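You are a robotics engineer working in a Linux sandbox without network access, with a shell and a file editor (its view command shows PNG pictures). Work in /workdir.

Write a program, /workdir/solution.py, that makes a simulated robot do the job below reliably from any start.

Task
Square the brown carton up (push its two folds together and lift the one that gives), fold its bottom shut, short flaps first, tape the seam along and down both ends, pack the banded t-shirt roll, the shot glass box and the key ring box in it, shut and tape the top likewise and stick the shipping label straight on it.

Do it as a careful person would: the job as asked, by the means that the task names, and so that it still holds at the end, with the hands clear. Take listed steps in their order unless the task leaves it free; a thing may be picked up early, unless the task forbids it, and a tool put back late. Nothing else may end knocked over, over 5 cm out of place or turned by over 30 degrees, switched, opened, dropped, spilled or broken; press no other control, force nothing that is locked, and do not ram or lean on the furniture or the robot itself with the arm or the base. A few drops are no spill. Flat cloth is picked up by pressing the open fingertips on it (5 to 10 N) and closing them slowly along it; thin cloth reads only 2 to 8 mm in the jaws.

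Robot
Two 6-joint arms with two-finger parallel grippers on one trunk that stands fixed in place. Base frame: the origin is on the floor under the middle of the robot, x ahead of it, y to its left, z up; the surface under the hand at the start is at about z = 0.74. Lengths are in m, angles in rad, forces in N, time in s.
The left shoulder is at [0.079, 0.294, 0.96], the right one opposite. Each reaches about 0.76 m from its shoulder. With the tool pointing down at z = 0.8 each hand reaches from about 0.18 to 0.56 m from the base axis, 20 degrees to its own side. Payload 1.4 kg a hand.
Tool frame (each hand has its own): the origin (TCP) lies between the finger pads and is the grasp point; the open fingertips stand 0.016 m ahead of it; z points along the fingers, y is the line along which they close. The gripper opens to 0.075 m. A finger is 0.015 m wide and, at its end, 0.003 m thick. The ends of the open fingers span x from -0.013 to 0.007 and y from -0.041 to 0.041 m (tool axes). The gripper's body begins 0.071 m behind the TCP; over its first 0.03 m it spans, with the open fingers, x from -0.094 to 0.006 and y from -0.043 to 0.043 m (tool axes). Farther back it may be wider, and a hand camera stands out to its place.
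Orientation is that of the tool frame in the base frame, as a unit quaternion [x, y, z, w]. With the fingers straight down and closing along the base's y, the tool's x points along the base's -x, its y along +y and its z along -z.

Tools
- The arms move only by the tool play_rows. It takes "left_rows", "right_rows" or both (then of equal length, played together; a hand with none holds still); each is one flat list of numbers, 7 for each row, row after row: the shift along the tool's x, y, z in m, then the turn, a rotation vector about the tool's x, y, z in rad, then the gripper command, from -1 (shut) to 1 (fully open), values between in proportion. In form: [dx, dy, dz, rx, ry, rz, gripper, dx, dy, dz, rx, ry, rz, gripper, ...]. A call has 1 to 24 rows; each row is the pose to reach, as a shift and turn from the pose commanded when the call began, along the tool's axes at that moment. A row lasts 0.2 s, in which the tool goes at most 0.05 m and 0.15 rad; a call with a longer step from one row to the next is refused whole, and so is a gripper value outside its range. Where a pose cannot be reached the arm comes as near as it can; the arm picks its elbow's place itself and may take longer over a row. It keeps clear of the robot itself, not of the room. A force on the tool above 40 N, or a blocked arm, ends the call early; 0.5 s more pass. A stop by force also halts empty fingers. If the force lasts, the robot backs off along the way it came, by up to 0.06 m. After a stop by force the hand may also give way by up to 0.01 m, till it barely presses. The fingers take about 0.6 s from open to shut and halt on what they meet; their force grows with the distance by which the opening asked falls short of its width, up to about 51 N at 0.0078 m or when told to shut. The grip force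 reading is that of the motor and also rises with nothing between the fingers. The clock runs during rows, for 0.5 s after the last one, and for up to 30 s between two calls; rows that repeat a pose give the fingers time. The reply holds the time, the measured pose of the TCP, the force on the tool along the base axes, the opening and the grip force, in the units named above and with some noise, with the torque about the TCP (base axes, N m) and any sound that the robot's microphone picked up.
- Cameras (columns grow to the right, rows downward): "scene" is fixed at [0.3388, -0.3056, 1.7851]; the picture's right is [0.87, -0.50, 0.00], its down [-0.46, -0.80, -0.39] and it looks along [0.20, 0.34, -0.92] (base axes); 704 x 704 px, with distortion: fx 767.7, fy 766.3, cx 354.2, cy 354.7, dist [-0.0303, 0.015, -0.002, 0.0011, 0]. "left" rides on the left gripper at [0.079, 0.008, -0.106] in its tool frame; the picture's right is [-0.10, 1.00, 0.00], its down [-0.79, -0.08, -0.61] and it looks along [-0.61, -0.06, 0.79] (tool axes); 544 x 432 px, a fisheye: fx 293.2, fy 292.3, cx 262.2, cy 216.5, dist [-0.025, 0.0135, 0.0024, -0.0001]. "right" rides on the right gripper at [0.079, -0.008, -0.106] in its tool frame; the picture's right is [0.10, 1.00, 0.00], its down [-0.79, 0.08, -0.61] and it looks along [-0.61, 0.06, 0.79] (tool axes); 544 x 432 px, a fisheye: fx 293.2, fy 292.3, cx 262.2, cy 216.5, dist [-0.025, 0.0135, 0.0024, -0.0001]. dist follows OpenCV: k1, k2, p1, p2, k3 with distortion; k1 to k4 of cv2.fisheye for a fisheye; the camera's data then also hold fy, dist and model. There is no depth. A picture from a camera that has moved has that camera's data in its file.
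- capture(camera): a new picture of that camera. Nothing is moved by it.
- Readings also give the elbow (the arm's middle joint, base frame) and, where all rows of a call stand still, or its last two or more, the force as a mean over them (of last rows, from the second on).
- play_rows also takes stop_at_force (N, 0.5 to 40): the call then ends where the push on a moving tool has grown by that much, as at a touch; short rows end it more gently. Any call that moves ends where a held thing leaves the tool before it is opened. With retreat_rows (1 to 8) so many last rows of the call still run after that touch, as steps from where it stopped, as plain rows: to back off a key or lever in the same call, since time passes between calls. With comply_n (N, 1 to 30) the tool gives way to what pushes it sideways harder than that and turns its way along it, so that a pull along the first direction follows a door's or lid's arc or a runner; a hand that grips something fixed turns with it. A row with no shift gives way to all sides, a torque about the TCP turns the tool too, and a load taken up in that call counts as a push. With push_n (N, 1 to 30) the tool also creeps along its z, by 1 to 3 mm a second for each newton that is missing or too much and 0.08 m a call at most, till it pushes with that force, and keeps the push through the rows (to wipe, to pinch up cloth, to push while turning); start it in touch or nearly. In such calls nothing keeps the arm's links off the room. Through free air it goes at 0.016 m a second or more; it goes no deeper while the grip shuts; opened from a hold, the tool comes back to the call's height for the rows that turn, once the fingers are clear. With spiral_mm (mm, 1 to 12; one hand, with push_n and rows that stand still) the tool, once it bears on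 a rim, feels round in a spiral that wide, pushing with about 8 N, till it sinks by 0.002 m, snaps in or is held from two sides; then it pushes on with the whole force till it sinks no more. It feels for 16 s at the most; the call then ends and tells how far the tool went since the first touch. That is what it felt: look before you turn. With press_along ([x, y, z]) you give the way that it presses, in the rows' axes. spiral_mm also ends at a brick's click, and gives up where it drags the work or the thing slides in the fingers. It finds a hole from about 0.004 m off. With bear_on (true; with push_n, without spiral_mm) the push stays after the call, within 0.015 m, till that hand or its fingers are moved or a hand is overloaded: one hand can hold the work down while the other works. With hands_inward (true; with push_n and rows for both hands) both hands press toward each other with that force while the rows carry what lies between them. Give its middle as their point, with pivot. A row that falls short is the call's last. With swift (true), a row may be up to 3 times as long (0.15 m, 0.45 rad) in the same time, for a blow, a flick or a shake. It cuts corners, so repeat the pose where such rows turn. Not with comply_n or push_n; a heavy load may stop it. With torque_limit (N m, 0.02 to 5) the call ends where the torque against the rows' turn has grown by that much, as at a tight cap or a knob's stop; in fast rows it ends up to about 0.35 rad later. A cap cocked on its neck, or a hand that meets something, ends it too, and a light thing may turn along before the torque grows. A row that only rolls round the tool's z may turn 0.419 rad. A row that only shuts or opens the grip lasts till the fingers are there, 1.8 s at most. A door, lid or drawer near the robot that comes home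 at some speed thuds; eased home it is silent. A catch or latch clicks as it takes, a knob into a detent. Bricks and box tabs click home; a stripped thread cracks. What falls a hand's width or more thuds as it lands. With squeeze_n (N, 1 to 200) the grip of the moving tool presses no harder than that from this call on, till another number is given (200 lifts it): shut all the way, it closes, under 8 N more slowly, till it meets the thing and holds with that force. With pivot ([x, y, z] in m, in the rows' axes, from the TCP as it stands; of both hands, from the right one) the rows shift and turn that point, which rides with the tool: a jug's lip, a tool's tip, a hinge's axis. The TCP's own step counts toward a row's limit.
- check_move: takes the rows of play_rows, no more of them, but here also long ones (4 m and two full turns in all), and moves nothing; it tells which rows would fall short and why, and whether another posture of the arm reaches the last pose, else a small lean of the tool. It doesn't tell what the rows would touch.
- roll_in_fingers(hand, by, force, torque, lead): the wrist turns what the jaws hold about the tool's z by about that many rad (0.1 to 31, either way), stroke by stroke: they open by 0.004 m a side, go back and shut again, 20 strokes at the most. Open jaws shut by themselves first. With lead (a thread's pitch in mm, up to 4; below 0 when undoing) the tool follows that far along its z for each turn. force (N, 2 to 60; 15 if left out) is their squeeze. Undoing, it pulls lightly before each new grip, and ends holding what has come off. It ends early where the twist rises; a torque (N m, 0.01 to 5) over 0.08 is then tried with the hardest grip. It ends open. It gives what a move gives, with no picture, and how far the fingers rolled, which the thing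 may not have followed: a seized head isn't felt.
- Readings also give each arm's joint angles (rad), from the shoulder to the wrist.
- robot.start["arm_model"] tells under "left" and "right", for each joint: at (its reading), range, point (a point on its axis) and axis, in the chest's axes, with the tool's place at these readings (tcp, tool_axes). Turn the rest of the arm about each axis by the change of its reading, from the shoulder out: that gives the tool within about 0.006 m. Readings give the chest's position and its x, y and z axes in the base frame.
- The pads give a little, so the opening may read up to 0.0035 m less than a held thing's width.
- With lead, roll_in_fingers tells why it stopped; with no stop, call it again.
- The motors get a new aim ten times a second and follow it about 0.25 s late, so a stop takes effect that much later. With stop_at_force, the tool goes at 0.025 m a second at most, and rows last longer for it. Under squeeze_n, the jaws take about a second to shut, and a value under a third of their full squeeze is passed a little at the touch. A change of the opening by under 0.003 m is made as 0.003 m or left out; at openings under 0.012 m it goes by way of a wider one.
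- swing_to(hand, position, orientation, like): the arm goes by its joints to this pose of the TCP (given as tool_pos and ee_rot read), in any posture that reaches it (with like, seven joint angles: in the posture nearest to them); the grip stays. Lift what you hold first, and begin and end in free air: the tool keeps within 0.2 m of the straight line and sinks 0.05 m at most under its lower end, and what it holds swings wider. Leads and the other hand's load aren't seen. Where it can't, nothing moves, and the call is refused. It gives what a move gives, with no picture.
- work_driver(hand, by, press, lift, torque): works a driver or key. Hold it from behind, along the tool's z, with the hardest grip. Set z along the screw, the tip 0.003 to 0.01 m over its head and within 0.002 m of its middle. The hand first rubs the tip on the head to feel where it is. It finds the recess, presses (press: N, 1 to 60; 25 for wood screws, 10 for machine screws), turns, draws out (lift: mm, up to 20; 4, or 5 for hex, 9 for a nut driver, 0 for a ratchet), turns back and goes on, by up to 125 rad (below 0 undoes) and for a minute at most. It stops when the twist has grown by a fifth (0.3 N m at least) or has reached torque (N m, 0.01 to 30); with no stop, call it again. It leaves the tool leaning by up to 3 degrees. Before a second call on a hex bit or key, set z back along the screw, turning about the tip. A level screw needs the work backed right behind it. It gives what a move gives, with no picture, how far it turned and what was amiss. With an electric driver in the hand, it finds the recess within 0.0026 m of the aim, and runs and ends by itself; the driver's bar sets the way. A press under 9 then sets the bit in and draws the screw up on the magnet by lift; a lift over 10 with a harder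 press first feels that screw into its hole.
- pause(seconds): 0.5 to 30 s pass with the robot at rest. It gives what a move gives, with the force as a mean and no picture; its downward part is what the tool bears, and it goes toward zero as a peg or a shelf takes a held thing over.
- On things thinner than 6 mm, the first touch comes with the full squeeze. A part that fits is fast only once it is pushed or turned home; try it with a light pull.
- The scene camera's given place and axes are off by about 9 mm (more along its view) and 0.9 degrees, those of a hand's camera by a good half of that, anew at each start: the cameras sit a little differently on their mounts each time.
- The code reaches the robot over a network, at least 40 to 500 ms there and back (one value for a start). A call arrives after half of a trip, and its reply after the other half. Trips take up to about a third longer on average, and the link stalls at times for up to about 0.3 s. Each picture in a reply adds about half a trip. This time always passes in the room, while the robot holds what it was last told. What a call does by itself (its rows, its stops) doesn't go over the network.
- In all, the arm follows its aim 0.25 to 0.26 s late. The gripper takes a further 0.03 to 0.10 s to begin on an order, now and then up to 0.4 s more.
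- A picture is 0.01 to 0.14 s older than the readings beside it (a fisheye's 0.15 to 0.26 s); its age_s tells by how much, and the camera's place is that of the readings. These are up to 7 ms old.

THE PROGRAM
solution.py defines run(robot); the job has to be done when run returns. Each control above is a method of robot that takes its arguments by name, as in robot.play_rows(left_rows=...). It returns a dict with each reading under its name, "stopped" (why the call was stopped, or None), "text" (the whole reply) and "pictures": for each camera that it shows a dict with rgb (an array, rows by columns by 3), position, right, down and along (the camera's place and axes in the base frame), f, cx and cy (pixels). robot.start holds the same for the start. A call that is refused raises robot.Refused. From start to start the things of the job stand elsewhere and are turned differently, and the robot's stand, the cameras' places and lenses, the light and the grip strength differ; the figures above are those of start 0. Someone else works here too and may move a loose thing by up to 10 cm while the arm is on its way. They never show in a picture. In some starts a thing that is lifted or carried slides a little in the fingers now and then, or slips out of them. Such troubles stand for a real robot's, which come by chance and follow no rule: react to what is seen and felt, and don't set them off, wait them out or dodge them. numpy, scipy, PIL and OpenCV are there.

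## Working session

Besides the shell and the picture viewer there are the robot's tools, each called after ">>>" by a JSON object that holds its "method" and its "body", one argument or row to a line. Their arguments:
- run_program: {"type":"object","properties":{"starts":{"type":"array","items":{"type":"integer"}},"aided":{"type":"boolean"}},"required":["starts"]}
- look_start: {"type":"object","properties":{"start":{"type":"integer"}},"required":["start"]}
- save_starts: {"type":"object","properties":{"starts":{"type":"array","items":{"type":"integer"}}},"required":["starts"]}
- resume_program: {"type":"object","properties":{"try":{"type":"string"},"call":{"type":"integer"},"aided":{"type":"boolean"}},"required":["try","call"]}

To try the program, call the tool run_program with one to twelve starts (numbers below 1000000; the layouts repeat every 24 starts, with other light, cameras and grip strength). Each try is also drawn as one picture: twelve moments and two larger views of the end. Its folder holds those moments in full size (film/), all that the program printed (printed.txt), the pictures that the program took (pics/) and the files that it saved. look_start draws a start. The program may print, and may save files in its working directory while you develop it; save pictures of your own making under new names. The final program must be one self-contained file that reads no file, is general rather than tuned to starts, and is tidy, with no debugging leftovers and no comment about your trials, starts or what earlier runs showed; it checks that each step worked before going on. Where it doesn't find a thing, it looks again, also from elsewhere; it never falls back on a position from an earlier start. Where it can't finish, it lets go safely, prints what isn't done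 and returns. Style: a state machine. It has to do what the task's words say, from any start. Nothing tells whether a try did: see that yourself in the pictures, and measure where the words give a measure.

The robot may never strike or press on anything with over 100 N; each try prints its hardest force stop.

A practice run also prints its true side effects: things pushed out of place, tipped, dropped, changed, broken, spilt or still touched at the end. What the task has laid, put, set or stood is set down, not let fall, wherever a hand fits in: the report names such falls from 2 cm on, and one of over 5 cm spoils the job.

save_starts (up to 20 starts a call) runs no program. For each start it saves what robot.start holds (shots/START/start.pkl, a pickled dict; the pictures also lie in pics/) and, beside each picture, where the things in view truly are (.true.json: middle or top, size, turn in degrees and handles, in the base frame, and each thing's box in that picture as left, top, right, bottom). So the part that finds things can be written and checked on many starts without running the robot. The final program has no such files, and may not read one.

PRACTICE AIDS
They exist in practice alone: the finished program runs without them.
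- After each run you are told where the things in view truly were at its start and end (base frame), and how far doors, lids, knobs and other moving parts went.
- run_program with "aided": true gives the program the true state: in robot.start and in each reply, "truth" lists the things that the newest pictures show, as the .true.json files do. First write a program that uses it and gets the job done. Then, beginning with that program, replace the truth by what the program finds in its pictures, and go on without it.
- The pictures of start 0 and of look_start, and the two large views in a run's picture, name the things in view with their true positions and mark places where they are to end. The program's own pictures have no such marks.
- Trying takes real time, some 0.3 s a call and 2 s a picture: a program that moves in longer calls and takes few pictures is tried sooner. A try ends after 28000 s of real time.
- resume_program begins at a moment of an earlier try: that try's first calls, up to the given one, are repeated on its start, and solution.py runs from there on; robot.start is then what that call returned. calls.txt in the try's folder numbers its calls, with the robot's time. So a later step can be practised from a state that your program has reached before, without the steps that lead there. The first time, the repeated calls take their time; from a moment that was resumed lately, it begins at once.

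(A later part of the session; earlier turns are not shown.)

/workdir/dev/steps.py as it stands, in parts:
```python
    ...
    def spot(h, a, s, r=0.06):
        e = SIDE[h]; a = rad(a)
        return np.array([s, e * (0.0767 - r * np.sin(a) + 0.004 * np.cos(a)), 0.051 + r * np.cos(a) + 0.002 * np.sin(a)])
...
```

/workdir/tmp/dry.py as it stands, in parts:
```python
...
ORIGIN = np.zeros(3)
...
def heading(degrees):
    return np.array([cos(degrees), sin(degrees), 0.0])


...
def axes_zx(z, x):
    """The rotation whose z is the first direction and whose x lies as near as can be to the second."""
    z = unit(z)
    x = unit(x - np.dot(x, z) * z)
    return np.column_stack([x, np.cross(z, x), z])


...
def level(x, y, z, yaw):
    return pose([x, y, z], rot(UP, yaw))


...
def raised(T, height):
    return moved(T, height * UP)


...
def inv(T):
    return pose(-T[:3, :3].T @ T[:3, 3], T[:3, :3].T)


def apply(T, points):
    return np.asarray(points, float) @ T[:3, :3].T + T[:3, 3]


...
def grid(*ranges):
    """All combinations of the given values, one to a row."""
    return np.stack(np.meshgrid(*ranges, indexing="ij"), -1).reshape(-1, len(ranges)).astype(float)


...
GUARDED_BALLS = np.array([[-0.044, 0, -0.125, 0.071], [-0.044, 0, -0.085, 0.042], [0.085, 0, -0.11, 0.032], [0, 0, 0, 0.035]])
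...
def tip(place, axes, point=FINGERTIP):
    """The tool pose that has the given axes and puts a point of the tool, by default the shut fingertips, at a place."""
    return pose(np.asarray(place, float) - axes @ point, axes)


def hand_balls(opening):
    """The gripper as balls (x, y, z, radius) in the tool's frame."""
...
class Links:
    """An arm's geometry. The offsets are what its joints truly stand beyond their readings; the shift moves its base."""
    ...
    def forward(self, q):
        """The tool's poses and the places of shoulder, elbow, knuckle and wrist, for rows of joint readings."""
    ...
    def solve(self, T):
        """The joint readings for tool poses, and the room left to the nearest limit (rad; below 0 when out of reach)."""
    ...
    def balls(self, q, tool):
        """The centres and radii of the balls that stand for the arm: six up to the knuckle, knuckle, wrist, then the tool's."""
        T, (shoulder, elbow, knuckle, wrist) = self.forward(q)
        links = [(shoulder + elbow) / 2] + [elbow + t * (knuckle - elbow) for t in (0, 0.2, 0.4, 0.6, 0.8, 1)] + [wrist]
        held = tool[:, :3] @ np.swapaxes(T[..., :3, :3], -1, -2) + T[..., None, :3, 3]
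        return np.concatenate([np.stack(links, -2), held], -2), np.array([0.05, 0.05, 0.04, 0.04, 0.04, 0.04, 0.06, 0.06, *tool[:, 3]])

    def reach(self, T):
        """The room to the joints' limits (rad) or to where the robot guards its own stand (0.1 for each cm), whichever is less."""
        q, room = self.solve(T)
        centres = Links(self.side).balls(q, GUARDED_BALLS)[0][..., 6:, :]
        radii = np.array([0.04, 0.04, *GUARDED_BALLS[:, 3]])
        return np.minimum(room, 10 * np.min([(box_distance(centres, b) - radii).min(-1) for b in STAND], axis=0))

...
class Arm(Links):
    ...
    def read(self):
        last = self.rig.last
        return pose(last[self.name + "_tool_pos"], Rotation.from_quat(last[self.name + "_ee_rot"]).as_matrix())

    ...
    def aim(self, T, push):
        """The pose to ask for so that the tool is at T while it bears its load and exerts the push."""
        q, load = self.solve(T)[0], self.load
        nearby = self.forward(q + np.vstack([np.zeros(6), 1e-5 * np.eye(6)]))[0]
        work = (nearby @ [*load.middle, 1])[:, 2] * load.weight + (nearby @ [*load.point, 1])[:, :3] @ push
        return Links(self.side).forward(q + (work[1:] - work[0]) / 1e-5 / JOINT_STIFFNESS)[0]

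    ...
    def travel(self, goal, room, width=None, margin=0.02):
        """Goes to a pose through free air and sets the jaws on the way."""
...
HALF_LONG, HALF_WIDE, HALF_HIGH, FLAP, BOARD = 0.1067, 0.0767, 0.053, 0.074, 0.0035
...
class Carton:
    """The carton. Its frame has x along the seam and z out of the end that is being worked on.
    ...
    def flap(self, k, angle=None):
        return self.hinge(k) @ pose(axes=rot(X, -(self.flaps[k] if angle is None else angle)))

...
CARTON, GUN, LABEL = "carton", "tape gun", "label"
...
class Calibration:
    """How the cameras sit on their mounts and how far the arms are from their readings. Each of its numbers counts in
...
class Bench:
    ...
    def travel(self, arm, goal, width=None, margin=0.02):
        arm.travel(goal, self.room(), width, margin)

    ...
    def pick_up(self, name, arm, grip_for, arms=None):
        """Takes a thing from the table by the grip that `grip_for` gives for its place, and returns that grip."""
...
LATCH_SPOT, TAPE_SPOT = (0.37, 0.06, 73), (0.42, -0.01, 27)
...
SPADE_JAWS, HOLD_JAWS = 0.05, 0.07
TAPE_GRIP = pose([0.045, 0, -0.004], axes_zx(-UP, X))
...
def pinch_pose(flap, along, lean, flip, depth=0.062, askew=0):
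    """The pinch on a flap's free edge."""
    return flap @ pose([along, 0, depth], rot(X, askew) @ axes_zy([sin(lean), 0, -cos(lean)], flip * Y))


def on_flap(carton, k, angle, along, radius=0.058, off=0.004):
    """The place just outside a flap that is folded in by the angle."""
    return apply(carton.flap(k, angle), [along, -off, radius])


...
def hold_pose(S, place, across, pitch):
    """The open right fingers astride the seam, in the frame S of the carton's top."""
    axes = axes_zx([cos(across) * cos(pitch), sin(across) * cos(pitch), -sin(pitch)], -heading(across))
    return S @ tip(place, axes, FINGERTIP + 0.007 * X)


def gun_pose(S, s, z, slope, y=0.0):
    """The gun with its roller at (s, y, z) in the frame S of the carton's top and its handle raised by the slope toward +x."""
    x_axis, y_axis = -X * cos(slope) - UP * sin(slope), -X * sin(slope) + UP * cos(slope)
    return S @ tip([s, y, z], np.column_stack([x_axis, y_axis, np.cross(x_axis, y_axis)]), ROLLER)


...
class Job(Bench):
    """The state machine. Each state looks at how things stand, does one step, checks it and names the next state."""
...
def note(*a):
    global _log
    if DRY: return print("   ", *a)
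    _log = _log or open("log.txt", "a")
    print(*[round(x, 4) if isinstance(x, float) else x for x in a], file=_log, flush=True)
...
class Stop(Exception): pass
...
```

```bash
cd /workdir; cat tmp/dry_all.txt | grep -v "cpu \|== END None" | cut -c1-150 | awk '{k=$1 $2 $3 $4; if($1=="start"){delete seen} if(!(k in seen))print; seen[k]=1}'; pgrep -a dryrun; for s in 0 1; do echo "--- $s"; grep -v "find_thing\|still_there\|^spot" runs/082_start$s/log.txt | cut -c1-170 | sed -n '/== place_flat/,/== fetch_gun/p'; done
```

```text
start 0 [0. 0.]
    !!CLUTTER park 1273:pick_up right -0.007
    !!CLUTTER park 1273:grip<pick_up right -0.007
start 1 [0.   0.05]
    !!HIT park 1273:pick_up right label -0.009
    !!CLUTTER park 1273:pick_up right -0.003
    !!HIT park 1273:grip<pick_up right label -0.009
    !!CLUTTER park 1273:grip<pick_up right -0.003
start 2 [-0.05 -0.05]
start 3 [ 0.  -0.1]
    ** TROUBLE fetch_gun #99 the left hand cannot reach ['fetch_gun:1446', 'move_gun:1441', 'pick_up:1033']
    == END fetch_gun #99 t=212
start 4 [0. 0.]
start 5 [-0.05  0.05]
    !!CLUTTER park 1273:pick_up right -0.013
    !!CLUTTER park 1273:grip<pick_up right -0.013
    !!CLUTTER turn_over 1673:travel<travel right -0.013
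start 6 [-0.05  0.05]
start 7 [-0.05 -0.1 ]
    !!REACH prise 1373: right 0.02 [ 0.038  0.484  2.607 -0.362  0.697  0.484] [ 0.3   -0.154  0.787]
    !!HIT square_up 1387:travel<travel right shot glass box -0.001
    !!HIT square_up 1391: right label -0.016
    !!HIT square_up 1392: right label -0.023
start 8 [-0.05  0.  ]
    !!HIT park 1273:pick_up right label -0.001
start 9 [-0.05 -0.05]
    !!HIT prise 1349: right shot glass box -0.002
    !!HIT prise 1352: right shot glass box -0.002
start 10 [ 0.  -0.1]
    !!HIT prise 1349: right shot glass box -0.001
start 11 [-0.05 -0.05]
    !!CLUTTER label 1746:travel<travel right -0.007
start 12 [ 0.   -0.15]
    ** TROUBLE park #39 the right hand cannot reach ['park:1273', 'pick_up:1033', 'approach:1022']
    == END park #39 t=93
start 13 [0. 0.]
    !!HIT park 1273:pick_up right label -0.001
    !!HIT park 1273:grip<pick_up right label -0.001
start 14 [0. 0.]
start 15 [-0.05 -0.1 ]
start 16 [-0.05 -0.05]
start 17 [ 0.  -0.1]
start 18 [-0.05  0.  ]
    !!CLUTTER pack 1700:pick_up right -0.005
    !!CLUTTER pack 1700:grip<pick_up right -0.005
start 19 [-0.05 -0.05]
    !!HIT park 1273:pick_up left tape gun -0.013
start 20 [-0.05 -0.05]
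start 21 [0. 0.]
    !!CLUTTER park 1273:pick_up right -0.003
    !!CLUTTER park 1273:grip<pick_up right -0.003
start 22 [-0.05  0.  ]
    !!HIT prise 1349: left t-shirt roll -0.002
    !!HIT turn_over 1673:travel<travel right label -0.006
start 23 [-0.05  0.  ]
--- 0
== place_flat #93 t=174
  #94 scene find_carton true: c [0.561 0.131 0.818] yaw 79.2 up 0.00 shear -0 flaps [0. 0. 0. 0.]
== stand_up #94 t=174
stand (np.float64(0.0), 40, 1, 10)
** TROUBLE stand_up #99 the flap is not in the jaws ['stand_up:1422']
== place_flat #105 t=197
  #106 scene find_carton true: c [0.524 0.056 0.746] yaw 62.2 up 0.00 shear 88 flaps [0. 0. 0. 0.]
opening room 0.5654 1.3
  #114 scene find_carton true: c [0.473 0.058 0.746] yaw 67.0 up 0.00 shear 88 flaps [0. 0. 0. 0.]
opening room 1.2572 1.3
== prise #114 t=218
slid 0.0057
ledge 0.0017 [np.float64(-0.0002504471271445041), np.float64(0.001566214527555898)] [-0.12   0.109  0.001]
lag [-0.007 -0.013 -0.017]
  check up #125 c [0.486 0.069 0.785] yaw 66.9 up -0.00 shear 57 flaps [0. 0. 0. 2.] 
  check prised #128 c [0.482 0.059 0.757] yaw 66.9 up -0.00 shear 80 flaps [ 0. -0. -0.  1.] 
== square_up #128 t=250
pin -0.0004
  check over #135 c [0.539 0.174 0.797] yaw 66.7 up 0.00 shear -45 flaps [ 0. -0. -0.  1.] 
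  #138 scene find_carton true: c [0.514 0.114 0.817] yaw 66.5 up 0.00 shear 9 flaps [0. 0. 0. 0.]
== stand_up #138 t=274
stand (np.float64(0.0), 40, 1, 10)
  #149 scene find_carton true: c [0.366 0.063 0.866] yaw 72.7 up 1.00 shear 12 flaps [ 0.  0. -0. -2.]
== fetch_gun #149 t=306
--- 1
== place_flat #93 t=183
  #94 scene find_carton true: c [0.531 0.08  0.746] yaw 73.2 up 0.00 shear 88 flaps [0. 0. 0. 0.]
opening room -0.5174 1.0098
  #102 scene find_carton true: c [0.477 0.115 0.746] yaw 71.6 up 0.00 shear 88 flaps [0. 0. 0. 0.]
opening room 0.7617 1.0098
== prise #102 t=204
slid 0.0055
ledge 0.0014 [np.float64(-0.0027694686601815732), np.float64(0.0008048433162881619)] [-0.12   0.11  -0.001]
lag [-0.004 -0.016 -0.02 ]
  check up #115 c [0.485 0.126 0.785] yaw 70.8 up 0.00 shear 57 flaps [ 0. -0.  0.  1.] 
  check prised #118 c [0.482 0.115 0.758] yaw 70.9 up -0.01 shear 79 flaps [ 0. -0.  0.  1.] 
== square_up #118 t=238
pin -0.0044
  check over #125 c [0.531 0.234 0.797] yaw 70.4 up -0.00 shear -45 flaps [ 0. -0. -0.  1.] 
  #128 scene find_carton true: c [0.505 0.16  0.814] yaw 70.3 up 0.00 shear 20 flaps [0. 0. 0. 0.]
** TROUBLE square_up #128 the carton has not stayed square ['square_up:1398']
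== place_flat #134 t=271
  #135 scene find_carton true: c [0.505 0.16  0.814] yaw 70.3 up 0.00 shear 20 flaps [0. 0. 0. 0.]
== square_up #135 t=271
pin -0.0042
  check over #142 c [0.532 0.236 0.797] yaw 71.0 up 0.00 shear -45 flaps [ 0. -0. -0.  1.] 
  #145 scene find_carton true: c [0.513 0.183 0.818] yaw 71.1 up 0.00 shear 3 flaps [0. 0. 0. 0.]
== stand_up #145 t=293
stand (np.float64(0.0), 35, 1, 10)
  #156 scene find_carton true: c [0.362 0.064 0.866] yaw 72.9 up 1.00 shear 6 flaps [ 0.  0. -0. -1.]
== fetch_gun #156 t=325
```

```bash
cd /workdir; for s in 0 1 2 4 6 8; do echo "--- $s"; grep calibration runs/082_start$s/log.txt; sed -n '/== tape/,/TROUBLE\|== turn/p' runs/082_start$s/log.txt | grep -v "heard: rip" | head -14| cut -c1-190; done; grep -E "^#(24[5-9]|25[0-2]) " runs/082_start0/moves.txt; sed -n 1608,1616p solution.py
```

```text
--- 0
calibration 12 100 [2.023 4.917] [array([ 0.4,  0.4, -0.3, -0. ,  0.3,  0.9]), array([ 0.1,  0.6,  0.1, -1.3, -0.3,  0.9])]
== tape #241 t=479
  #243 left still_there tape gun 0.89 [ 3.4 -1.3 -0.5]
  #248 scene gun_grip true: roller off [ 3.552 -4.501 -0.549]
top -0.001
   >> #251 left hand out of reach, approached as far as the arm can: row 7 (row 7: the arm would meet the other arm; short by 0.004 m and 0.0
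** TROUBLE tape #251 a pose was out of reach ['tape:1614', 'move:397', 'go:484']
--- 1
calibration 12 110 [ 1.959 13.35 ] [array([ 0. ,  0.6, -0.5,  3.9, -0.6, -1.4]), array([-0.1,  0.7,  0.6,  2.3, -1.2, -0.5])]
== tape #248 t=497
  #250 left still_there tape gun 0.86 [ 2.8 -0.4 -0.2]
  #255 scene gun_grip true: roller off [ 10.313 -16.351   3.5  ]
top -0.0013
   >> #258 left hand out of reach, approached as far as the arm can: row 7 (row 7: the arm would meet the other arm; short by 0.006 m and 0.0
** TROUBLE tape #258 a pose was out of reach ['tape:1614', 'move:397', 'go:484']
--- 2
calibration 12 98 [1.658 3.671] [array([ 0.2,  0.5, -0.1,  4.2, -0.9, -0.7]), array([-0. ,  0.5, -0.3, -3.5, -0.5,  4.4])]
== tape #234 t=461
  #236 left still_there tape gun 0.85 [ 2.6 -2.2 -0.5]
  #241 scene gun_grip true: roller off [ 0.547 -2.838  1.696]
top -0.0008
   >> #244 left hand out of reach, approached as far as the arm can: row 6 (row 6: the arm would meet the other arm; short by 0.01 m and 0.0 
** TROUBLE tape #244 a pose was out of reach ['tape:1614', 'move:397', 'go:484']
--- 4
calibration 12 96 [1.735 4.288] [array([ 0.1,  0.7, -0.2, -0.8,  0.3, -2.3]), array([ 0. ,  0.4, -0.3,  0.8, -0.8, -3.1])]
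== tape #235 t=531
  #237 left still_there tape gun 0.91 [4.7 0.2 0.2]
  #242 scene gun_grip true: roller off [ 3.769 -1.541 -1.731]
top -0.0017
  check wall #247 c [ 0.418 -0.009  0.866] yaw 28.5 up 1.00 shear 0 flaps [90. 90. 90. 90.] true roller [-122.    3.  -49.]
  check top #251 c [ 0.418 -0.009  0.866] yaw 28.4 up 1.00 shear 0 flaps [90. 90. 90. 90.] true roller [-68.  -1.  13.]
  check mid #256 c [ 0.418 -0.009  0.866] yaw 28.4 up 1.00 shear 0 flaps [90. 90. 90. 90.] true roller [56.  3. 12.]
far edge 0.23
  check down #270 c [ 0.418 -0.009  0.866] yaw 28.4 up 1.00 shear 0 flaps [90. 90. 90. 90.] true roller [121.  -2. -48.]
   >> #271 heard: snap
sounds Counter({'rip': 13, 'snap': 1})
  #279 scene find_carton true: c [ 0.419 -0.008  0.866] yaw 28.4 up 1.00 shear 0 flaps [90. 90. 90. 90.]
== turn_over #279 t=620
== tape #411 t=915
--- 6
calibration 12 93 [1.496 3.403] [array([-0.2,  0.8, -0.1, -1. , -1.1, -0.6]), array([-0.3,  0.7, -0.2, -4. , -0.6,  4.8])]
== tape #244 t=481
  #246 left still_there tape gun 0.84 [ 2.1 -0.6  0. ]
  #251 scene gun_grip true: roller off [ 0.737 -3.747  0.307]
top -0.0006
   >> #254 left hand out of reach, approached as far as the arm can: row 7 (row 7: the arm would meet the other arm; short by 0.015 m and 0.0
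** TROUBLE tape #254 a pose was out of reach ['tape:1614', 'move:397', 'go:484']
--- 8
calibration 12 92 [1.572 3.302] [array([ 0.5,  0.6, -0.2, -3. ,  2.3,  1.8]), array([-0.3,  0.7,  0.2,  1.5, -0.9,  0.5])]
== tape #224 t=455
  #226 left still_there tape gun 0.89 [ 5.4 -0.7  0.5]
  #231 scene gun_grip true: roller off [ 1.232 -1.598  0.823]
top -0.0017
  check wall #236 c [ 0.416 -0.01   0.866] yaw 28.1 up 1.00 shear 1 flaps [90. 90. 90. 89.] true roller [-121.   -0.  -51.]
   >> #239 heard: snap
  check top #240 c [ 0.416 -0.01   0.866] yaw 28.1 up 1.00 shear 1 flaps [90. 90. 90. 89.] true roller [-120.   46. -107.]
  check mid #245 c [0.611 0.06  0.87 ] yaw 18.5 up 1.00 shear 1 flaps [90. 89. 90. 89.] true roller [-163.   15.  -78.]
far edge 0.2
  check down #253 c [0.648 0.075 0.866] yaw 15.2 up 1.00 shear 1 flaps [90. 89. 90. 89.] true roller [-274.  -10. -117.]
sounds Counter({'rip': 3, 'snap': 1})
  #262 scene find_carton true: c [0.668 0.127 0.866] yaw -5.6 up 1.00 shear 1 flaps [90. 89. 90. 88.]
== turn_over #262 t=531
#245 tape 1600 l 5 at [542 289 769] F [1 1 1] q [ 0.11  1.    0.    1.19  0.94  1.57 -1.65] gap 0.0218
#246 tape 1600 l 3 at [542 290 821] F [-4  1 -6] q [ 0.11  0.93  0.    1.1   1.11  1.57 -1.65] gap 0.0218
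#247 tape 1608 l 19 at [ 330   64 1152] F [-1  1 -4] q [ 0.42 -0.52  0.    2.31 -0.21  0.91  0.06] gap 0.0218
#249 tape 1610 l 5 at [ 290  -18 1136] F [-1  4 -5] q [ 0.84 -0.45  0.    2.32 -0.27  1.32 -0.08] gap 0.0218
#250 tape 1611 l 7 at [ 290  -18 1118] F [0 1 2] q [ 0.85 -0.44  0.    2.42 -0.41  1.33 -0.08] gap 0.0218
#251 tape 1614 l 11 at [ 245  -86 1132] F [ 1  4 -2] q [ 1.15 -0.31  0.    2.24 -0.33  1.63 -0.07] gap 0.0218
#252 tape None l 3 at [ 244  -86 1133] F [-1  2 -5] q [ 1.15 -0.31  0.    2.24 -0.33  1.63 -0.08] gap 0.0218
        self.travel(left, gun(-0.03, 0.045, 85, 0.11))
        grip = gun_grip(self.eyes.scene(), left.at, grip)
        left.move(gun(-0.075, 0.035, 94, 0.052), step=0.02)
        left.move(gun(-0.075, 0.006, 94, 0.052), -4 * UP, step=0.006, hold=2)
        top = roller()[2] - ROLLER_RADIUS
        note("top", top)
        left.move([gun(-0.08, top + 0.035, 94, 0.05), gun(-0.15, top + 0.035, 94, 0.01), gun(-0.15, top - 0.042, 94)], ORIGIN, step=0.02)
        self.rig.sounds.clear()
        left.move(gun(-0.11, top - 0.042, 94), 4 * along, step=0.006, hold=2)
```

```bash
cd /workdir
grep -E "^#(23[2-9]|24[0-5]) " runs/082_start8/moves.txt; sed -n '/== tape/,/== turn/p' runs/082_start8/log.txt | grep ">>"; dev/pic 82:8 4 1.2 231 236 240 245; for s in 2 6; do sed -n '/TROUBLE tape/,$p' runs/082_start$s/log.txt | cut -c1-150 | head -22; done; grep -E "^#(25[5-9]|26[0-8]) " runs/082_start2/moves.txt
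```

```text
#232 tape 1610 l 5 at [ 286  -22 1131] F [ 2  1 -2] q [ 0.83 -0.43  0.    2.32 -0.25  1.29 -0.09] gap 0.0218
#233 tape 1611 l 7 at [ 288  -23 1116] F [-1  1  2] q [ 0.83 -0.41  0.    2.41 -0.4   1.29 -0.1 ] gap 0.0218
#234 tape 1614 l 11 at [ 245 -104 1058] F [ 0  0 -1] q [ 1.13 -0.13  0.    2.43 -0.67  1.59 -0.1 ] gap 0.0218
#235 tape 1616 l 9 at [ 276  -89 1058] F [-7 -1 -6] q [ 1.   -0.12  0.    2.43 -0.68  1.44 -0.09] gap 0.0218
#237 tape 1618 l 5 at [ 276  -90 1092] F [-4 -1 -7] q [ 1.02 -0.18  0.    2.36 -0.58  1.48 -0.09] gap 0.0218
#238 tape 1622 l 11 at [ 278  -77 1059] F [ 0 -5 -3] q [ 0.96 -0.18  0.    2.3  -0.32  1.37 -0.06] gap 0.0218
#239 tape 1624 l 8 at [ 280  -72 1000] F [-6 -3 -3] q [ 0.91 -0.07  0.    2.45 -0.56  1.28 -0.05] gap 0.0218
#241 tape 1628 r 7 at [448   2 961] F [ 5  2 -1] q [ 0.56  0.47  0.    1.4   0.7   1.04 -0.73] gap 0.0694
#242 tape 1629 r 5 at [ 402 -138  963] F [2 1 1] q [ 0.25  0.13  0.    1.83  0.8   0.87 -1.08] gap 0.0694
#243 tape 1630 l 14 at [ 423    1 1008] F [-2  2 -4] q [ 0.44  0.16  0.    2.22 -0.59  0.91  0.14] gap 0.0218
#244 tape 1630 l 14 at [ 546   59 1012] F [-11   0  -4] q [ 0.17  0.57  0.    1.73 -0.58  0.6   0.61] gap 0.0218
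   >> #235 heard: rip
   >> #237 heard: rip
   >> #238 heard: rip
   >> #239 heard: snap
** TROUBLE tape #244 a pose was out of reach ['tape:1614', 'move:397', 'go:484']
== close #253 t=500
  #255 scene find_carton true: c [ 0.419 -0.012  0.866] yaw 30.3 up 1.00 shear 0 flaps [87. 52. 87. 52.]
  #256 scene find_carton true: c [ 0.419 -0.012  0.866] yaw 30.3 up 1.00 shear 0 flaps [87. 52. 87. 52.]
== shut_long #256 t=503
  #258 scene find_thing tape gun [0.535 0.238 0.769] yaw 66.5 (0.4s)
  #259 scene find_carton true: c [ 0.419 -0.012  0.866] yaw 30.3 up 1.00 shear 0 flaps [87. 52. 87. 52.]
  check shut #264 c [ 0.414 -0.004  0.866] yaw 29.7 up 1.00 shear 0 flaps [89. 72. 88. 62.] 
  #268 scene find_carton true: c [ 0.413 -0.002  0.866] yaw 29.8 up 1.00 shear 0 flaps [89. 73. 88. 62.]
  #269 scene find_carton true: c [ 0.413 -0.002  0.866] yaw 29.8 up 1.00 shear 0 flaps [89. 73. 88. 62.]
** TROUBLE shut_long #269 a long flap is not down ['shut_long:1594']
== close #275 t=537
  #277 scene find_carton true: c [ 0.413 -0.002  0.866] yaw 30.3 up 1.00 shear 1 flaps [88. 52. 87. 52.]
  #278 scene find_carton true: c [ 0.413 -0.002  0.866] yaw 30.3 up 1.00 shear 1 flaps [88. 52. 87. 52.]
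== shut_long #278 t=540
  #279 scene find_thing tape gun [0.535 0.238 0.769] yaw 66.5 (0.5s)
  #280 scene find_carton true: c [ 0.413 -0.002  0.866] yaw 30.3 up 1.00 shear 1 flaps [88. 52. 87. 52.]
  check shut #285 c [0.409 0.005 0.866] yaw 29.8 up 1.00 shear 1 flaps [89. 72. 88. 62.] 
  #289 scene find_carton true: c [0.409 0.006 0.866] yaw 30.0 up 1.00 shear 1 flaps [89. 73. 88. 62.]
  #290 scene find_carton true: c [0.409 0.006 0.866] yaw 30.0 up 1.00 shear 1 flaps [89. 73. 88. 62.]
** TROUBLE shut_long #290 a long flap is not down ['shut_long:1594']
== close #296 t=571
** TROUBLE tape #254 a pose was out of reach ['tape:1614', 'move:397', 'go:484']
== close #264 t=520
  #266 scene find_carton true: c [ 0.419 -0.016  0.866] yaw 28.7 up 1.00 shear 0 flaps [87. 90. 87. 52.]
  #267 scene find_carton true: c [ 0.419 -0.016  0.866] yaw 28.7 up 1.00 shear 0 flaps [87. 90. 87. 52.]
== shut_long #267 t=524
  #269 scene find_thing tape gun [0.494 0.243 0.769] yaw 77.2 | off [-3.2  3.6  0. ] -0.8 (0.4s)
  #270 scene find_carton true: c [ 0.419 -0.016  0.866] yaw 28.8 up 1.00 shear 0 flaps [87. 52. 87. 52.]
  check shut #275 c [ 0.417 -0.011  0.866] yaw 29.0 up 1.00 shear 0 flaps [88. 70. 88. 60.] 
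  #279 scene find_carton true: c [ 0.416 -0.009  0.866] yaw 29.1 up 1.00 shear 0 flaps [88. 70. 88. 60.]
  #280 scene find_carton true: c [ 0.416 -0.009  0.866] yaw 29.1 up 1.00 shear 0 flaps [88. 70. 88. 60.]
** TROUBLE shut_long #280 a long flap is not down ['shut_long:1594']
== close #286 t=558
  #288 scene find_carton true: c [ 0.416 -0.009  0.866] yaw 29.5 up 1.00 shear 0 flaps [87. 52. 87. 52.]
  #289 scene find_carton true: c [ 0.416 -0.009  0.866] yaw 29.5 up 1.00 shear 0 flaps [87. 52. 87. 52.]
== shut_long #289 t=561
  #290 scene find_thing tape gun [0.494 0.243 0.769] yaw 77.2 (0.4s)
  #291 scene find_carton true: c [ 0.416 -0.009  0.866] yaw 29.5 up 1.00 shear 0 flaps [87. 52. 87. 52.]
  check shut #296 c [ 0.414 -0.003  0.866] yaw 28.9 up 1.00 shear 0 flaps [88. 68. 88. 58.] 
  #300 scene find_carton true: c [ 0.413 -0.002  0.866] yaw 29.3 up 1.00 shear 1 flaps [88. 69. 88. 58.]
  #301 scene find_carton true: c [ 0.413 -0.002  0.866] yaw 29.3 up 1.00 shear 1 flaps [88. 69. 88. 58.]
** TROUBLE shut_long #301 a long flap is not down ['shut_long:1594']
== close #307 t=590
#257 shut_long 1567 l 17 at [324 279 996] F [-3  0 -2] q [ 0.   -0.25  0.    1.98  0.99  1.46  0.06] gap 0.0599
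#260 shut_long 1582 l 11 at [ 343  -12 1019] F [ 1 -1  1] q [ 0.99 -0.07  0.    1.96  0.28  1.82 -0.25] gap 0.0
#261 shut_long 1583 r 13 at [ 461  -19 1019] F [0 0 1] q [ 0.47  0.65  0.    0.88  1.21  0.97 -0.95] gap 0.0695
#262 shut_long 1584 r 2 at [462 -19 976] F [7 2 3] q [ 0.47  0.63  0.    1.1   1.03  0.97 -0.95] gap 0.0695
#263 shut_long 1587 l 22 at [350 -37 952] F [ 1 -1  5] q [ 1.    0.14  0.    1.95  0.2   1.8  -0.24] gap 0.0
#263 shut_long 1587 r 22 at [450 -10 952] F [ 2 -4 15] q [ 0.49  0.58  0.    1.26  0.88  0.98 -0.91] gap 0.0697
#265 shut_long 1590 l 3 at [353 -35 954] F [-1  0 -2] q [ 1.    0.14  0.    1.95  0.2   1.81 -0.24] gap 0.0
#265 shut_long 1590 r 3 at [450 -11 951] F [-4 -8 18] q [ 0.5   0.58  0.    1.27  0.87  0.99 -0.89] gap 0.0697
#266 shut_long 1591 l 2 at [ 357  -41 1032] F [-1  2 -3] q [ 1.    0.05  0.    1.79  0.33  1.82 -0.24] gap 0.0
#267 shut_long 1593 l 13 at [323 281 997] F [ 2 -1  1] q [-0.   -0.25  0.    1.97  1.    1.46  0.06] gap 0.0
```

View /workdir/tmp/a.png

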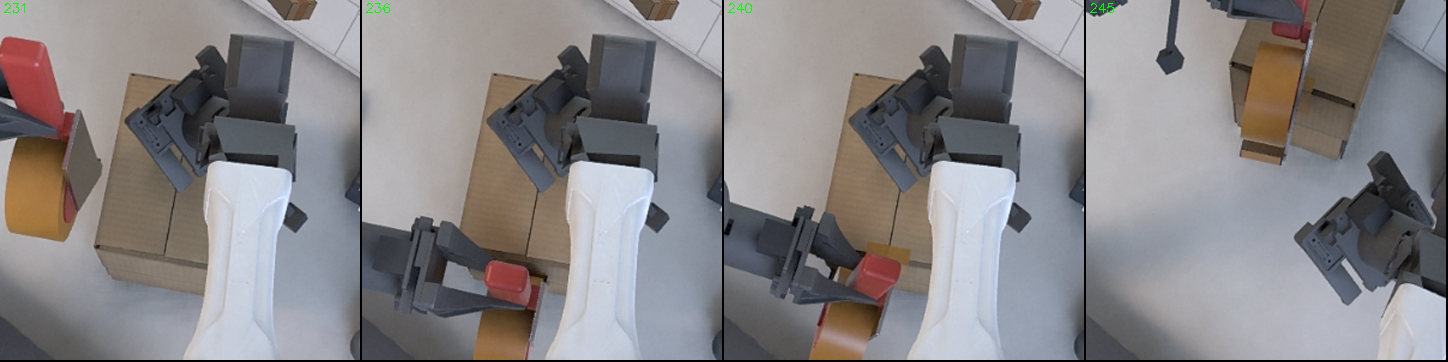

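```bash
cd /workdir; cat > tmp/t1.py <<'E'
exec(open('/workdir/dev/lib.py').read())
import re
def qs(d,n):
    q={}
    for l in open(d+'/moves.txt'):
        m=re.match(r'#(\d+) \S+ \S+ (\w) .* q \[(.*)\] gap (.*)',l)
        if int(m[1])<=n: q[m[2]]=(np.delete(np.array(m[3].split(),float),2),float(m[4]))
    return q
def seg(p,a,b):
    t=np.clip((p-a)@(b-a)/((b-a)@(b-a)),0,1); return np.linalg.norm(p-a-t*(b-a)),t
for s,n in ((0,251),(1,258),(2,244),(6,254),(8,234),(4,245)):
    q=qs('runs/082_start%d'%s,n); L,R=Links(1.0),Links(-1.0)
    a,ra=L.balls(q['l'][0],hand_balls(0.022)); b,rb=R.balls(q['r'][0],hand_balls(0.07))
    D=np.linalg.norm(a[:,None]-b,axis=-1)-ra[:,None]-rb
    T,_=L.forward(q['l'][0]); _,(sh,el,kn,wr)=R.forward(q['r'][0])
    print(s,D.min().round(3),np.unravel_index(D.argmin(),D.shape),'elbow',el.round(3),[np.round(seg(apply(T,g[:3]),el,kn),3).tolist() for g in GUARDED_BALLS],q['r'][0])
E
python3 tmp/t1.py; grep -h "meet" runs/082_*/log.txt runs/082_start2/calls.txt | cut -c1-260 | head
```

```text
0 0.043 (np.int64(8), np.int64(4)) elbow [ 0.196 -0.22   1.185] [[0.214, 0.453], [0.174, 0.446], [0.234, 0.558], [0.098, 0.468]] [ 0.53  0.55  1.4   0.71  1.04 -0.76]
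1 0.036 (np.int64(8), np.int64(4)) elbow [ 0.176 -0.227  1.197] [[0.212, 0.474], [0.172, 0.464], [0.226, 0.57], [0.092, 0.477]] [ 0.56  0.46  1.51  0.6   1.05 -0.74]
2 0.043 (np.int64(15), np.int64(3)) elbow [ 0.207 -0.216  1.178] [[0.226, 0.374], [0.187, 0.375], [0.227, 0.456], [0.098, 0.404]] [ 0.52  0.6   1.32  0.81  1.02 -0.87]
6 0.039 (np.int64(15), np.int64(3)) elbow [ 0.207 -0.216  1.178] [[0.214, 0.442], [0.174, 0.439], [0.231, 0.517], [0.095, 0.46]] [ 0.52  0.6   1.32  0.8   1.03 -0.86]
8 0.072 (np.int64(10), np.int64(4)) elbow [ 0.18  -0.225  1.194] [[0.201, 0.606], [0.166, 0.592], [0.268, 0.735], [0.142, 0.608]] [ 0.56  0.48  1.49  0.62  1.06 -0.74]
4 0.074 (np.int64(10), np.int64(4)) elbow [ 0.19  -0.222  1.189] [[0.212, 0.519], [0.175, 0.514], [0.272, 0.594], [0.139, 0.527]] [ 0.54  0.52  1.43  0.68  1.04 -0.7 ]
   >> #251 left hand out of reach, approached as far as the arm can: row 7 (row 7: the arm would meet the other arm; short by 0.004 m and 0.0
   >> #252 left hand out of reach, approached as far as the arm can: row 1 (row 1: the arm would meet the other arm; short by 0.028 m and 0.0
   >> #258 left hand out of reach, approached as far as the arm can: row 7 (row 7: the arm would meet the other arm; short by 0.006 m and 0.0
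   >> #259 left hand out of reach, approached as far as the arm can: row 1 (row 1: the arm would meet the other arm; short by 0.027 m and 0.0
   >> #244 left hand out of reach, approached as far as the arm can: row 6 (row 6: the arm would meet the other arm; short by 0.01 m and 0.0 
   >> #254 left hand out of reach, approached as far as the arm can: row 7 (row 7: the arm would meet the other arm; short by 0.015 m and 0.0
```

```bash
cd /workdir; cat > tmp/t1.py <<'E'
exec(open('/workdir/dev/lib.py').read())
def seg(p,a,b):
    t=np.clip((p-a)@(b-a)/((b-a)@(b-a)),0,1); return np.linalg.norm(p-a-t[...,None]*(b-a),axis=-1)
dice=np.random.default_rng(0)
cals=[Calibration(np.concatenate([np.zeros(6),*[np.r_[np.zeros(6),np.clip(dice.normal(size=9),-1.6,1.6)] for _ in 'lr']])) for _ in range(10)]
def ev(spot,across=55,pitch=47,show=False):
  out=[]
  for zc in (0.866,0.792):
    c=Carton(level(spot[0],spot[1],zc,spot[2]),0,(90,)*4); F=c.frame; S=raised(F,HALF_HIGH)
    g=lambda s,z,sl,y=0: gun_pose(S,s,z,sl,y)@TAPE_GRIP
    fork=lambda a: hold_pose(F, apply(inv(F), on_flap(c, 3, a, 0.067, 0.056)) + heading(90+across) * HOLD_JAWS / 2, across, pitch)
    first=[g(-0.03,0.045,85,0.11),g(-0.075,0.035,94,0.052),g(-0.14,0.03,94,0.045),g(-0.14,-0.042,94,0.045),g(-0.14,-0.042,94),g(-0.121,-0.042,94),g(-0.121,0,94),g(-0.105,0.0125,94),g(-0.066,0.0125,98)]
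    second=[g(0,0.0125,90),g(0.06,0.018,50),g(0.12,0.012,42),g(0.121,-0.055,42),g(0.17,-0.045,55),g(0.17,0.06,60)]
    hold=[fork(25),fork(90),hold_pose(S,[-0.07,-0.10,0.03],55,45),hold_pose(S,[-0.055,-0.005,0],45,55)]
    c0=Carton(F,0,(90,45,90,0)); pinch=[pinch_pose(c0.flap(3,a),-0.093,62,1) for a in (0,77 if zc>0.8 else 65)]
    fin=[tip(on_flap(c,1,a,0.055,0.06),F[:3,:3]@axes_zx([0.4,-0.9,-1],Y)) for a in (25,90)]
    D,RL,RR=[],[],[]
    for cal in cals:
        L,R=cal.links[1.0],cal.links[-1.0]
        _,(sh,el,kn,wr)=Links(-1.0).forward(R.solve(raised(fork(90),-0.0))[0])
        T=Links(1.0).forward(L.solve(first)[0])[0]
        D.append([seg(apply(t@inv(TAPE_GRIP),grid((-0.05,0,0.045,0.1),[0],[0])),el,kn).min() for t in T])
        RL.append(L.reach(first+second+fin)); RR.append(R.reach(hold+pinch))
    out.append((np.min(D,0),np.min(RL,0),np.min(RR,0)))
    if show: print(' d',(1000*out[-1][0]).round(),'\n L',out[-1][1].round(2),'\n R',out[-1][2].round(2))
  return [round(float(min(o[k].min() for o in out)),3) for k in range(3)]
print(ev(TAPE_SPOT,show=True))
for x in (0.40,0.42,0.44):
  for y in (-0.01,0.01,0.03):
    print(x,y,[ev((x,y,yaw)) for yaw in (15,21,27,33)])
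E
python3 tmp/t1.py
```

```text
 d [175. 120. 115. 113.  70.  69.  68.  70.  69.] 
 L [0.72 0.42 0.06 0.07 0.25 0.37 0.37 0.47 0.62 0.86 0.62 0.52 0.52 0.52 0.24 0.95 0.98] 
 R [0.45 0.71 0.58 0.82 0.52 0.3 ]
 d [173. 119. 111. 125.  89.  84.  66.  64.  63.] 
 L [0.45 0.42 0.07 0.07 0.26 0.36 0.38 0.48 0.53 0.65 0.62 0.52 0.52 0.52 0.54 0.77 0.83] 
 R [0.74 0.96 0.81 0.94 0.3  0.22]
[0.063, 0.063, 0.221]
0.4 -0.01 [[0.092, -0.142, -0.158], [0.079, -0.019, -0.072], [0.066, -0.074, 0.046], [0.051, -0.12, 0.126]]
0.4 0.01 [[0.097, -0.111, -0.159], [0.084, -0.043, -0.072], [0.071, -0.09, 0.045], [0.057, -0.13, 0.127]]
0.4 0.03 [[0.1, -0.09, -0.16], [0.089, -0.052, -0.073], [0.076, -0.108, 0.044], [0.062, -0.142, 0.129]]
0.42 -0.01 [[0.09, -0.356, -0.007], [0.077, -0.062, 0.104], [0.063, 0.063, 0.221], [0.048, 0.023, 0.202]]
0.42 0.01 [[0.094, -0.325, -0.01], [0.082, -0.04, 0.102], [0.068, 0.043, 0.223], [0.054, 0.008, 0.242]]
0.42 0.03 [[0.098, -0.303, -0.013], [0.087, -0.025, 0.1], [0.074, 0.019, 0.226], [0.059, -0.009, 0.197]]
0.44 -0.01 [[0.088, -0.572, 0.127], [0.075, -0.276, 0.231], [0.061, 0.028, 0.315], [0.044, 0.168, 0.131]]
0.44 0.01 [[0.092, -0.542, 0.114], [0.08, -0.254, 0.213], [0.067, 0.044, 0.251], [0.049, 0.15, 0.07]]
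0.44 0.03 [[0.096, -0.52, 0.103], [0.085, -0.24, 0.196], [0.072, 0.052, 0.179], [0.055, 0.129, -0.001]]
```

```bash
cd /workdir; ls runs/082_start0/ck_02*; cat > x/a3.py <<'E'
def tape(self):
    left, right, S = self.left, self.right, raised(self.carton.frame, HALF_HIGH)
    grip = self.pick_up(GUN, left, lambda place: TAPE_GRIP, [left])
    gun = lambda s, z, slope, y=0.0: gun_pose(S, s, z, slope, y) @ grip
    self.travel(left, gun(-0.03, 0.045, 85, 0.11))
    note("right sent", right.sent.tolist(), "read", right.read.tolist(), "left sent", left.sent.tolist(), "S", S.tolist())
    for s in (-0.15, -0.12, -0.09, -0.06):
        for z in (0.07, 0.035, 0.0, -0.04):
            way = [gun(s, z, 94, 0.08), gun(s, z, 94, -0.1)]
            rows = []
            for T in way:
                D = inv(left.sent) @ left.aim(T, ORIGIN); rows += [*D[:3, 3], *Rotation.from_matrix(D[:3, :3]).as_rotvec(), -1]
            out = self.rig.robot._r.check_move(left_rows=[float(v) for v in rows])
            note("probe", s, z, json.dumps([left.aim(T, ORIGIN).tolist() for T in way]), "|", out["text"].replace("\n", " ")[:330])
    raise Stop()
Job.tape = tape
E
cp runs/082_start0/ck_0241_tape.pkl /tmp/ck.pkl; python3 - <<'E'
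p='/workdir/dev/build'; s=open(p).read()
s=s.replace("r,n=a.split(':'); f=glob.glob('/workdir/runs/%03d_*/ck_%04d_*.pkl'%(int(r),int(n)))[0]","r,*st,n=a.split(':'); f=glob.glob('/workdir/runs/%03d_start%s/ck_%04d_*.pkl'%(int(r),st[0] if st else '*',int(n)))[0]")
open(p,'w').write(s)
E
dev/build 82:0:241 x/a3.py
```

```text
runs/082_start0/ck_0210_shut_long.pkl
runs/082_start0/ck_0241_tape.pkl
runs/082_start0/ck_0255_close.pkl
runs/082_start0/ck_0258_shut_long.pkl
resume 082_start0 call 241 ck_0241_tape.pkl
```

>>> {"method": "resume_program", "body": {
  "try": "082_start0",
  "call": 241,
  "aided": true
}}

```text
start 0: the program ran to its end; ended at 496 s after 22 calls; force stops 0; side effects: carton back bottom is still touched; carton front bottom is still touched; tape gun is still touched; picture: runs/083_start0/film.png
truly, at the start (base frame, m): banded t-shirt roll middle [0.368, 0.309, 0.76], turned 27.0 degrees; brown carton inside top [0.519, 0.143, 0.818], turned -118.0 degrees; shot glass box middle [0.532, -0.226, 0.762], turned -144.0 degrees; key ring box middle [0.298, -0.115, 0.753], turned 166.0 degrees; shipping label middle [0.698, -0.099, 0.815], turned -119.0 degrees; brown carton front bottom flap middle [0.48, 0.164, 0.742], turned to 0.0 degrees (shut 90.0, open 0.0); brown carton left bottom flap middle [0.498, 0.189, 0.748], turned to 0.0 degrees (shut 90.0, open 0.0); silicone wrap middle [0.472, -0.398, 0.772], turned -90.0 degrees; brown carton back bottom flap middle [0.41, 0.031, 0.751], turned to 0.0 degrees (shut 90.0, open 0.0); silicone wrap middle [0.472, -0.315, 0.772], turned -90.0 degrees; brown carton right bottom flap middle [0.4, 0.003, 0.744], turned to -0.0 degrees (shut 90.0, open 0.0); brown carton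 left wall middle [0.573, 0.149, 0.748], turned to 2.0 degrees (shut 90.0, open 0.0); brown carton back wall middle [0.489, -0.01, 0.751], turned to 178.0 degrees (shut 90.0, open 0.0); silicone wrap middle [0.555, -0.398, 0.772], turned -90.0 degrees; oven rack middle [0.532, -0.54, 0.799], turned -90.0 degrees; white shot glass middle [0.467, -0.676, 0.78], turned -90.0 degrees
truly, at the end (base frame, m): brown carton middle [0.384, 0.059, 0.866], turned -153.0 degrees; banded t-shirt roll middle [0.304, 0.32, 0.76], turned 0.0 degrees; brown carton inside top [0.42, -0.009, 0.911], turned -153.0 degrees; shot glass box middle [0.284, -0.283, 0.762], turned 150.0 degrees; shipping label middle [0.698, -0.099, 0.815], turned -119.0 degrees; brown carton left bottom flap middle [0.48, 0.023, 0.913], turned to 90.0 degrees (shut 90.0, open 0.0); brown carton back bottom flap middle [0.437, -0.043, 0.917], turned to 89.6 degrees (shut 90.0, open 0.0); brown carton front bottom flap middle [0.402, 0.026, 0.917], turned to 90.3 degrees (shut 90.0, open 0.0); red tape gun middle [0.31, 0.052, 1.104], turned -152.0 degrees; brown carton left wall middle [0.514, 0.04, 0.866], turned to 89.6 degrees (shut 90.0, open 0.0); brown carton right bottom flap middle [0.358, -0.041, 0.913], turned to 90.0 degrees (shut 90.0, open 0.0); brown carton back wall middle [0.454, -0.077, 0.866], turned to 90.4 degrees (shut 90.0, open 0.0); brown carton right wall middle [0.324, -0.058, 0.866], turned to 89.6 degrees (shut 90.0, open 0.0); brown carton left top flap middle [0.514, 0.04, 0.781], turned to 0.0 degrees (shut 90.0, open 0.0); brown carton back top flap middle [0.454, -0.077, 0.778], turned to 1.0 degrees (shut 90.0, open 0.0); brown carton front top flap middle [0.384, 0.059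, 0.778], turned to 0.8 degrees (shut 90.0, open 0.0)
truly, parts that move: brown carton front bottom flap turns from 90 (shut) to 0 (open) degrees: 0 at the start, -6.2 to 90.3 on the way, 90.3 at the end; brown carton left bottom flap turns from 90 (shut) to 0 (open) degrees: 0 at the start, 0 to 96.2 on the way, 90 at the end; brown carton back bottom flap turns from 90 (shut) to 0 (open) degrees: 0 at the start, -6.8 to 89.6 on the way, 89.6 at the end; brown carton right bottom flap turns from 90 (shut) to 0 (open) degrees: -0 at the start, -0.6 to 94 on the way, 90 at the end; brown carton left wall turns from 90 (shut) to 0 (open) degrees: 2 at the start, 2 to 135 on the way, 89.6 at the end; brown carton back wall turns from 90 (shut) to 0 (open) degrees: 178 at the start, 45 to 178 on the way, 90.4 at the end; brown carton right wall turns from 90 (shut) to 0 (open) degrees: 2 at the start, 2 to 135 on the way, 89.6 at the end; brown carton right top flap turns from 90 (shut) to 0 (open) degrees: -0 at the start, -0 to -0 on the way, -0 at the end
```

```bash
cd /workdir; grep probe $(dev/last)/log.txt | sed 's/\[\[\[.*|//' | cut -c1-200
```

```text
probe -0.15 0.07  left hand would fall short: row 2 (row 2: the arm would meet the other arm; short by 0.124 m and 0.0 rad; no clear posture reaches the last pose from here)
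probe -0.15 0.035  left hand would fall short: row 2 (row 2: the arm would meet the other arm; short by 0.122 m and 0.0 rad; no clear posture reaches the last pose from here)
probe -0.15 0.0  left hand would fall short: row 2 (row 2: the arm would meet the other arm; short by 0.085 m and 0.0 rad; no clear posture reaches the last pose from here)
probe -0.15 -0.04  left hand would fall short: row 2 (row 2: the arm would meet the other arm; short by 0.053 m and 0.0 rad; no clear posture reaches the last pose from here)
probe -0.12 0.07  left hand would fall short: row 2 (row 2: the arm would meet the other arm; short by 0.078 m and 0.0 rad; no clear posture reaches the last pose from here)
probe -0.12 0.035  left hand would fall short: row 2 (row 2: the arm would meet the other arm; short by 0.085 m and 0.0 rad; no clear posture reaches the last pose from here)
probe -0.12 0.0  left hand would fall short: row 2 (row 2: the arm would meet the other arm; short by 0.084 m and 0.0 rad; no clear posture reaches the last pose from here)
probe -0.12 -0.04  left hand would fall short: row 2 (row 2: the arm would meet the other arm; short by 0.045 m and 0.0 rad; no clear posture reaches the last pose from here)
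probe -0.09 0.07  left hand would fall short: row 2 (row 2: the arm would meet the other arm; short by 0.042 m and 0.0 rad; no clear posture reaches the last pose from here; it does with the tool turn
probe -0.09 0.035  left hand would fall short: row 2 (row 2: the arm would meet the other arm; short by 0.085 m and 0.0 rad; no clear posture reaches the last pose from here)
probe -0.09 0.0  left hand would fall short: row 2 (row 2: the arm would meet the other arm; short by 0.087 m and 0.0 rad; no clear posture reaches the last pose from here)
probe -0.09 -0.04  left hand would fall short: row 2 (row 2: the arm would meet the other arm; short by 0.069 m and 0.0 rad; no clear posture reaches the last pose from here)
probe -0.06 0.07  every row is in reach
probe -0.06 0.035  left hand would fall short: row 2 (row 2: the arm would meet the other arm; short by 0.079 m and 0.0 rad; no clear posture reaches the last pose from here)
probe -0.06 0.0  left hand would fall short: row 2 (row 2: the arm would meet the other arm; short by 0.088 m and 0.0 rad; no clear posture reaches the last pose from here)
probe -0.06 -0.04  left hand would fall short: row 2 (row 2: the arm would meet the other arm; short by 0.088 m and 0.0 rad; no clear posture reaches the last pose from here)
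```

```bash
cd /workdir; python3 - <<'E'
s=open('tmp/t1.py').read()
s=s.replace("g(-0.14,0.03,94,0.045),g(-0.14,-0.042,94,0.045),g(-0.14,-0.042,94)","g(-0.125,0.022,94,0.025),g(-0.139,-0.005,94,0.012),g(-0.139,-0.042,94)")
s=s.replace("g(0.17,-0.045,55),g(0.17,0.06,60)","g(0.165,-0.045,55),g(0.15,0.05,60)")
s=s[:s.index("print(ev(TAPE")]+'''
for p in (47,43,39): print(p,ev((0.425,0.015,24),55,p,show=True))
for x in (0.42,0.43):
  for y in (0.0,0.015,0.03):
    print(x,y,[ev((x,y,yaw),55,43) for yaw in (21,24,27)])
'''
open('tmp/t1.py','w').write(s)
E
python3 tmp/t1.py
```

```text
 d [179. 130. 109.  96.  85.  82.  84.  82.  79.] 
 L [0.63 0.45 0.26 0.23 0.28 0.4  0.4  0.5  0.65 0.84 0.52 0.32 0.44 0.4  0.3  0.92 0.89] 
 R [0.47 0.74 0.7  0.85 0.58 0.23]
 d [178. 128. 106.  95.  97.  92.  80.  78.  76.] 
 L [0.46 0.4  0.27 0.24 0.29 0.32 0.4  0.45 0.46 0.62 0.52 0.44 0.44 0.44 0.47 0.69 0.73] 
 R [0.79 1.   0.86 1.01 0.37 0.21]
47 [0.076, 0.234, 0.213]
 d [189. 136. 115. 102.  89.  87.  91.  88.  85.] 
 L [0.63 0.45 0.26 0.23 0.28 0.4  0.4  0.5  0.65 0.84 0.52 0.32 0.44 0.4  0.3  0.92 0.89] 
 R [0.62 0.86 0.7  0.85 0.58 0.23]
 d [188. 135. 112. 100.  99.  94.  85.  85.  84.] 
 L [0.46 0.4  0.27 0.24 0.29 0.32 0.4  0.45 0.46 0.62 0.52 0.44 0.44 0.44 0.47 0.69 0.73] 
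 R [0.9  0.96 0.86 1.01 0.37 0.21]
43 [0.084, 0.234, 0.213]
 d [198. 140. 121. 108.  94.  92.  96.  93.  91.] 
 L [0.63 0.45 0.26 0.23 0.28 0.4  0.4  0.5  0.65 0.84 0.52 0.32 0.44 0.4  0.3  0.92 0.89] 
 R [0.74 0.9  0.7  0.85 0.58 0.23]
 d [197. 139. 119. 104. 101.  96.  91.  92.  91.] 
 L [0.46 0.4  0.27 0.24 0.29 0.32 0.4  0.45 0.46 0.62 0.52 0.44 0.44 0.44 0.47 0.69 0.73] 
 R [0.86 0.9  0.86 1.01 0.37 0.21]
39 [0.091, 0.234, 0.213]
0.42 0.0 [[0.087, 0.194, 0.103], [0.08, 0.214, 0.166], [0.073, 0.197, 0.222]]
0.42 0.015 [[0.09, 0.212, 0.101], [0.084, 0.197, 0.164], [0.077, 0.182, 0.224]]
0.42 0.03 [[0.094, 0.194, 0.1], [0.088, 0.179, 0.163], [0.081, 0.166, 0.226]]
0.43 0.0 [[0.086, 0.087, 0.196], [0.079, 0.232, 0.254], [0.072, 0.271, 0.273]]
0.43 0.015 [[0.09, 0.101, 0.184], [0.083, 0.247, 0.24], [0.076, 0.256, 0.275]]
0.43 0.03 [[0.092, 0.111, 0.173], [0.087, 0.251, 0.228], [0.08, 0.238, 0.276]]
```

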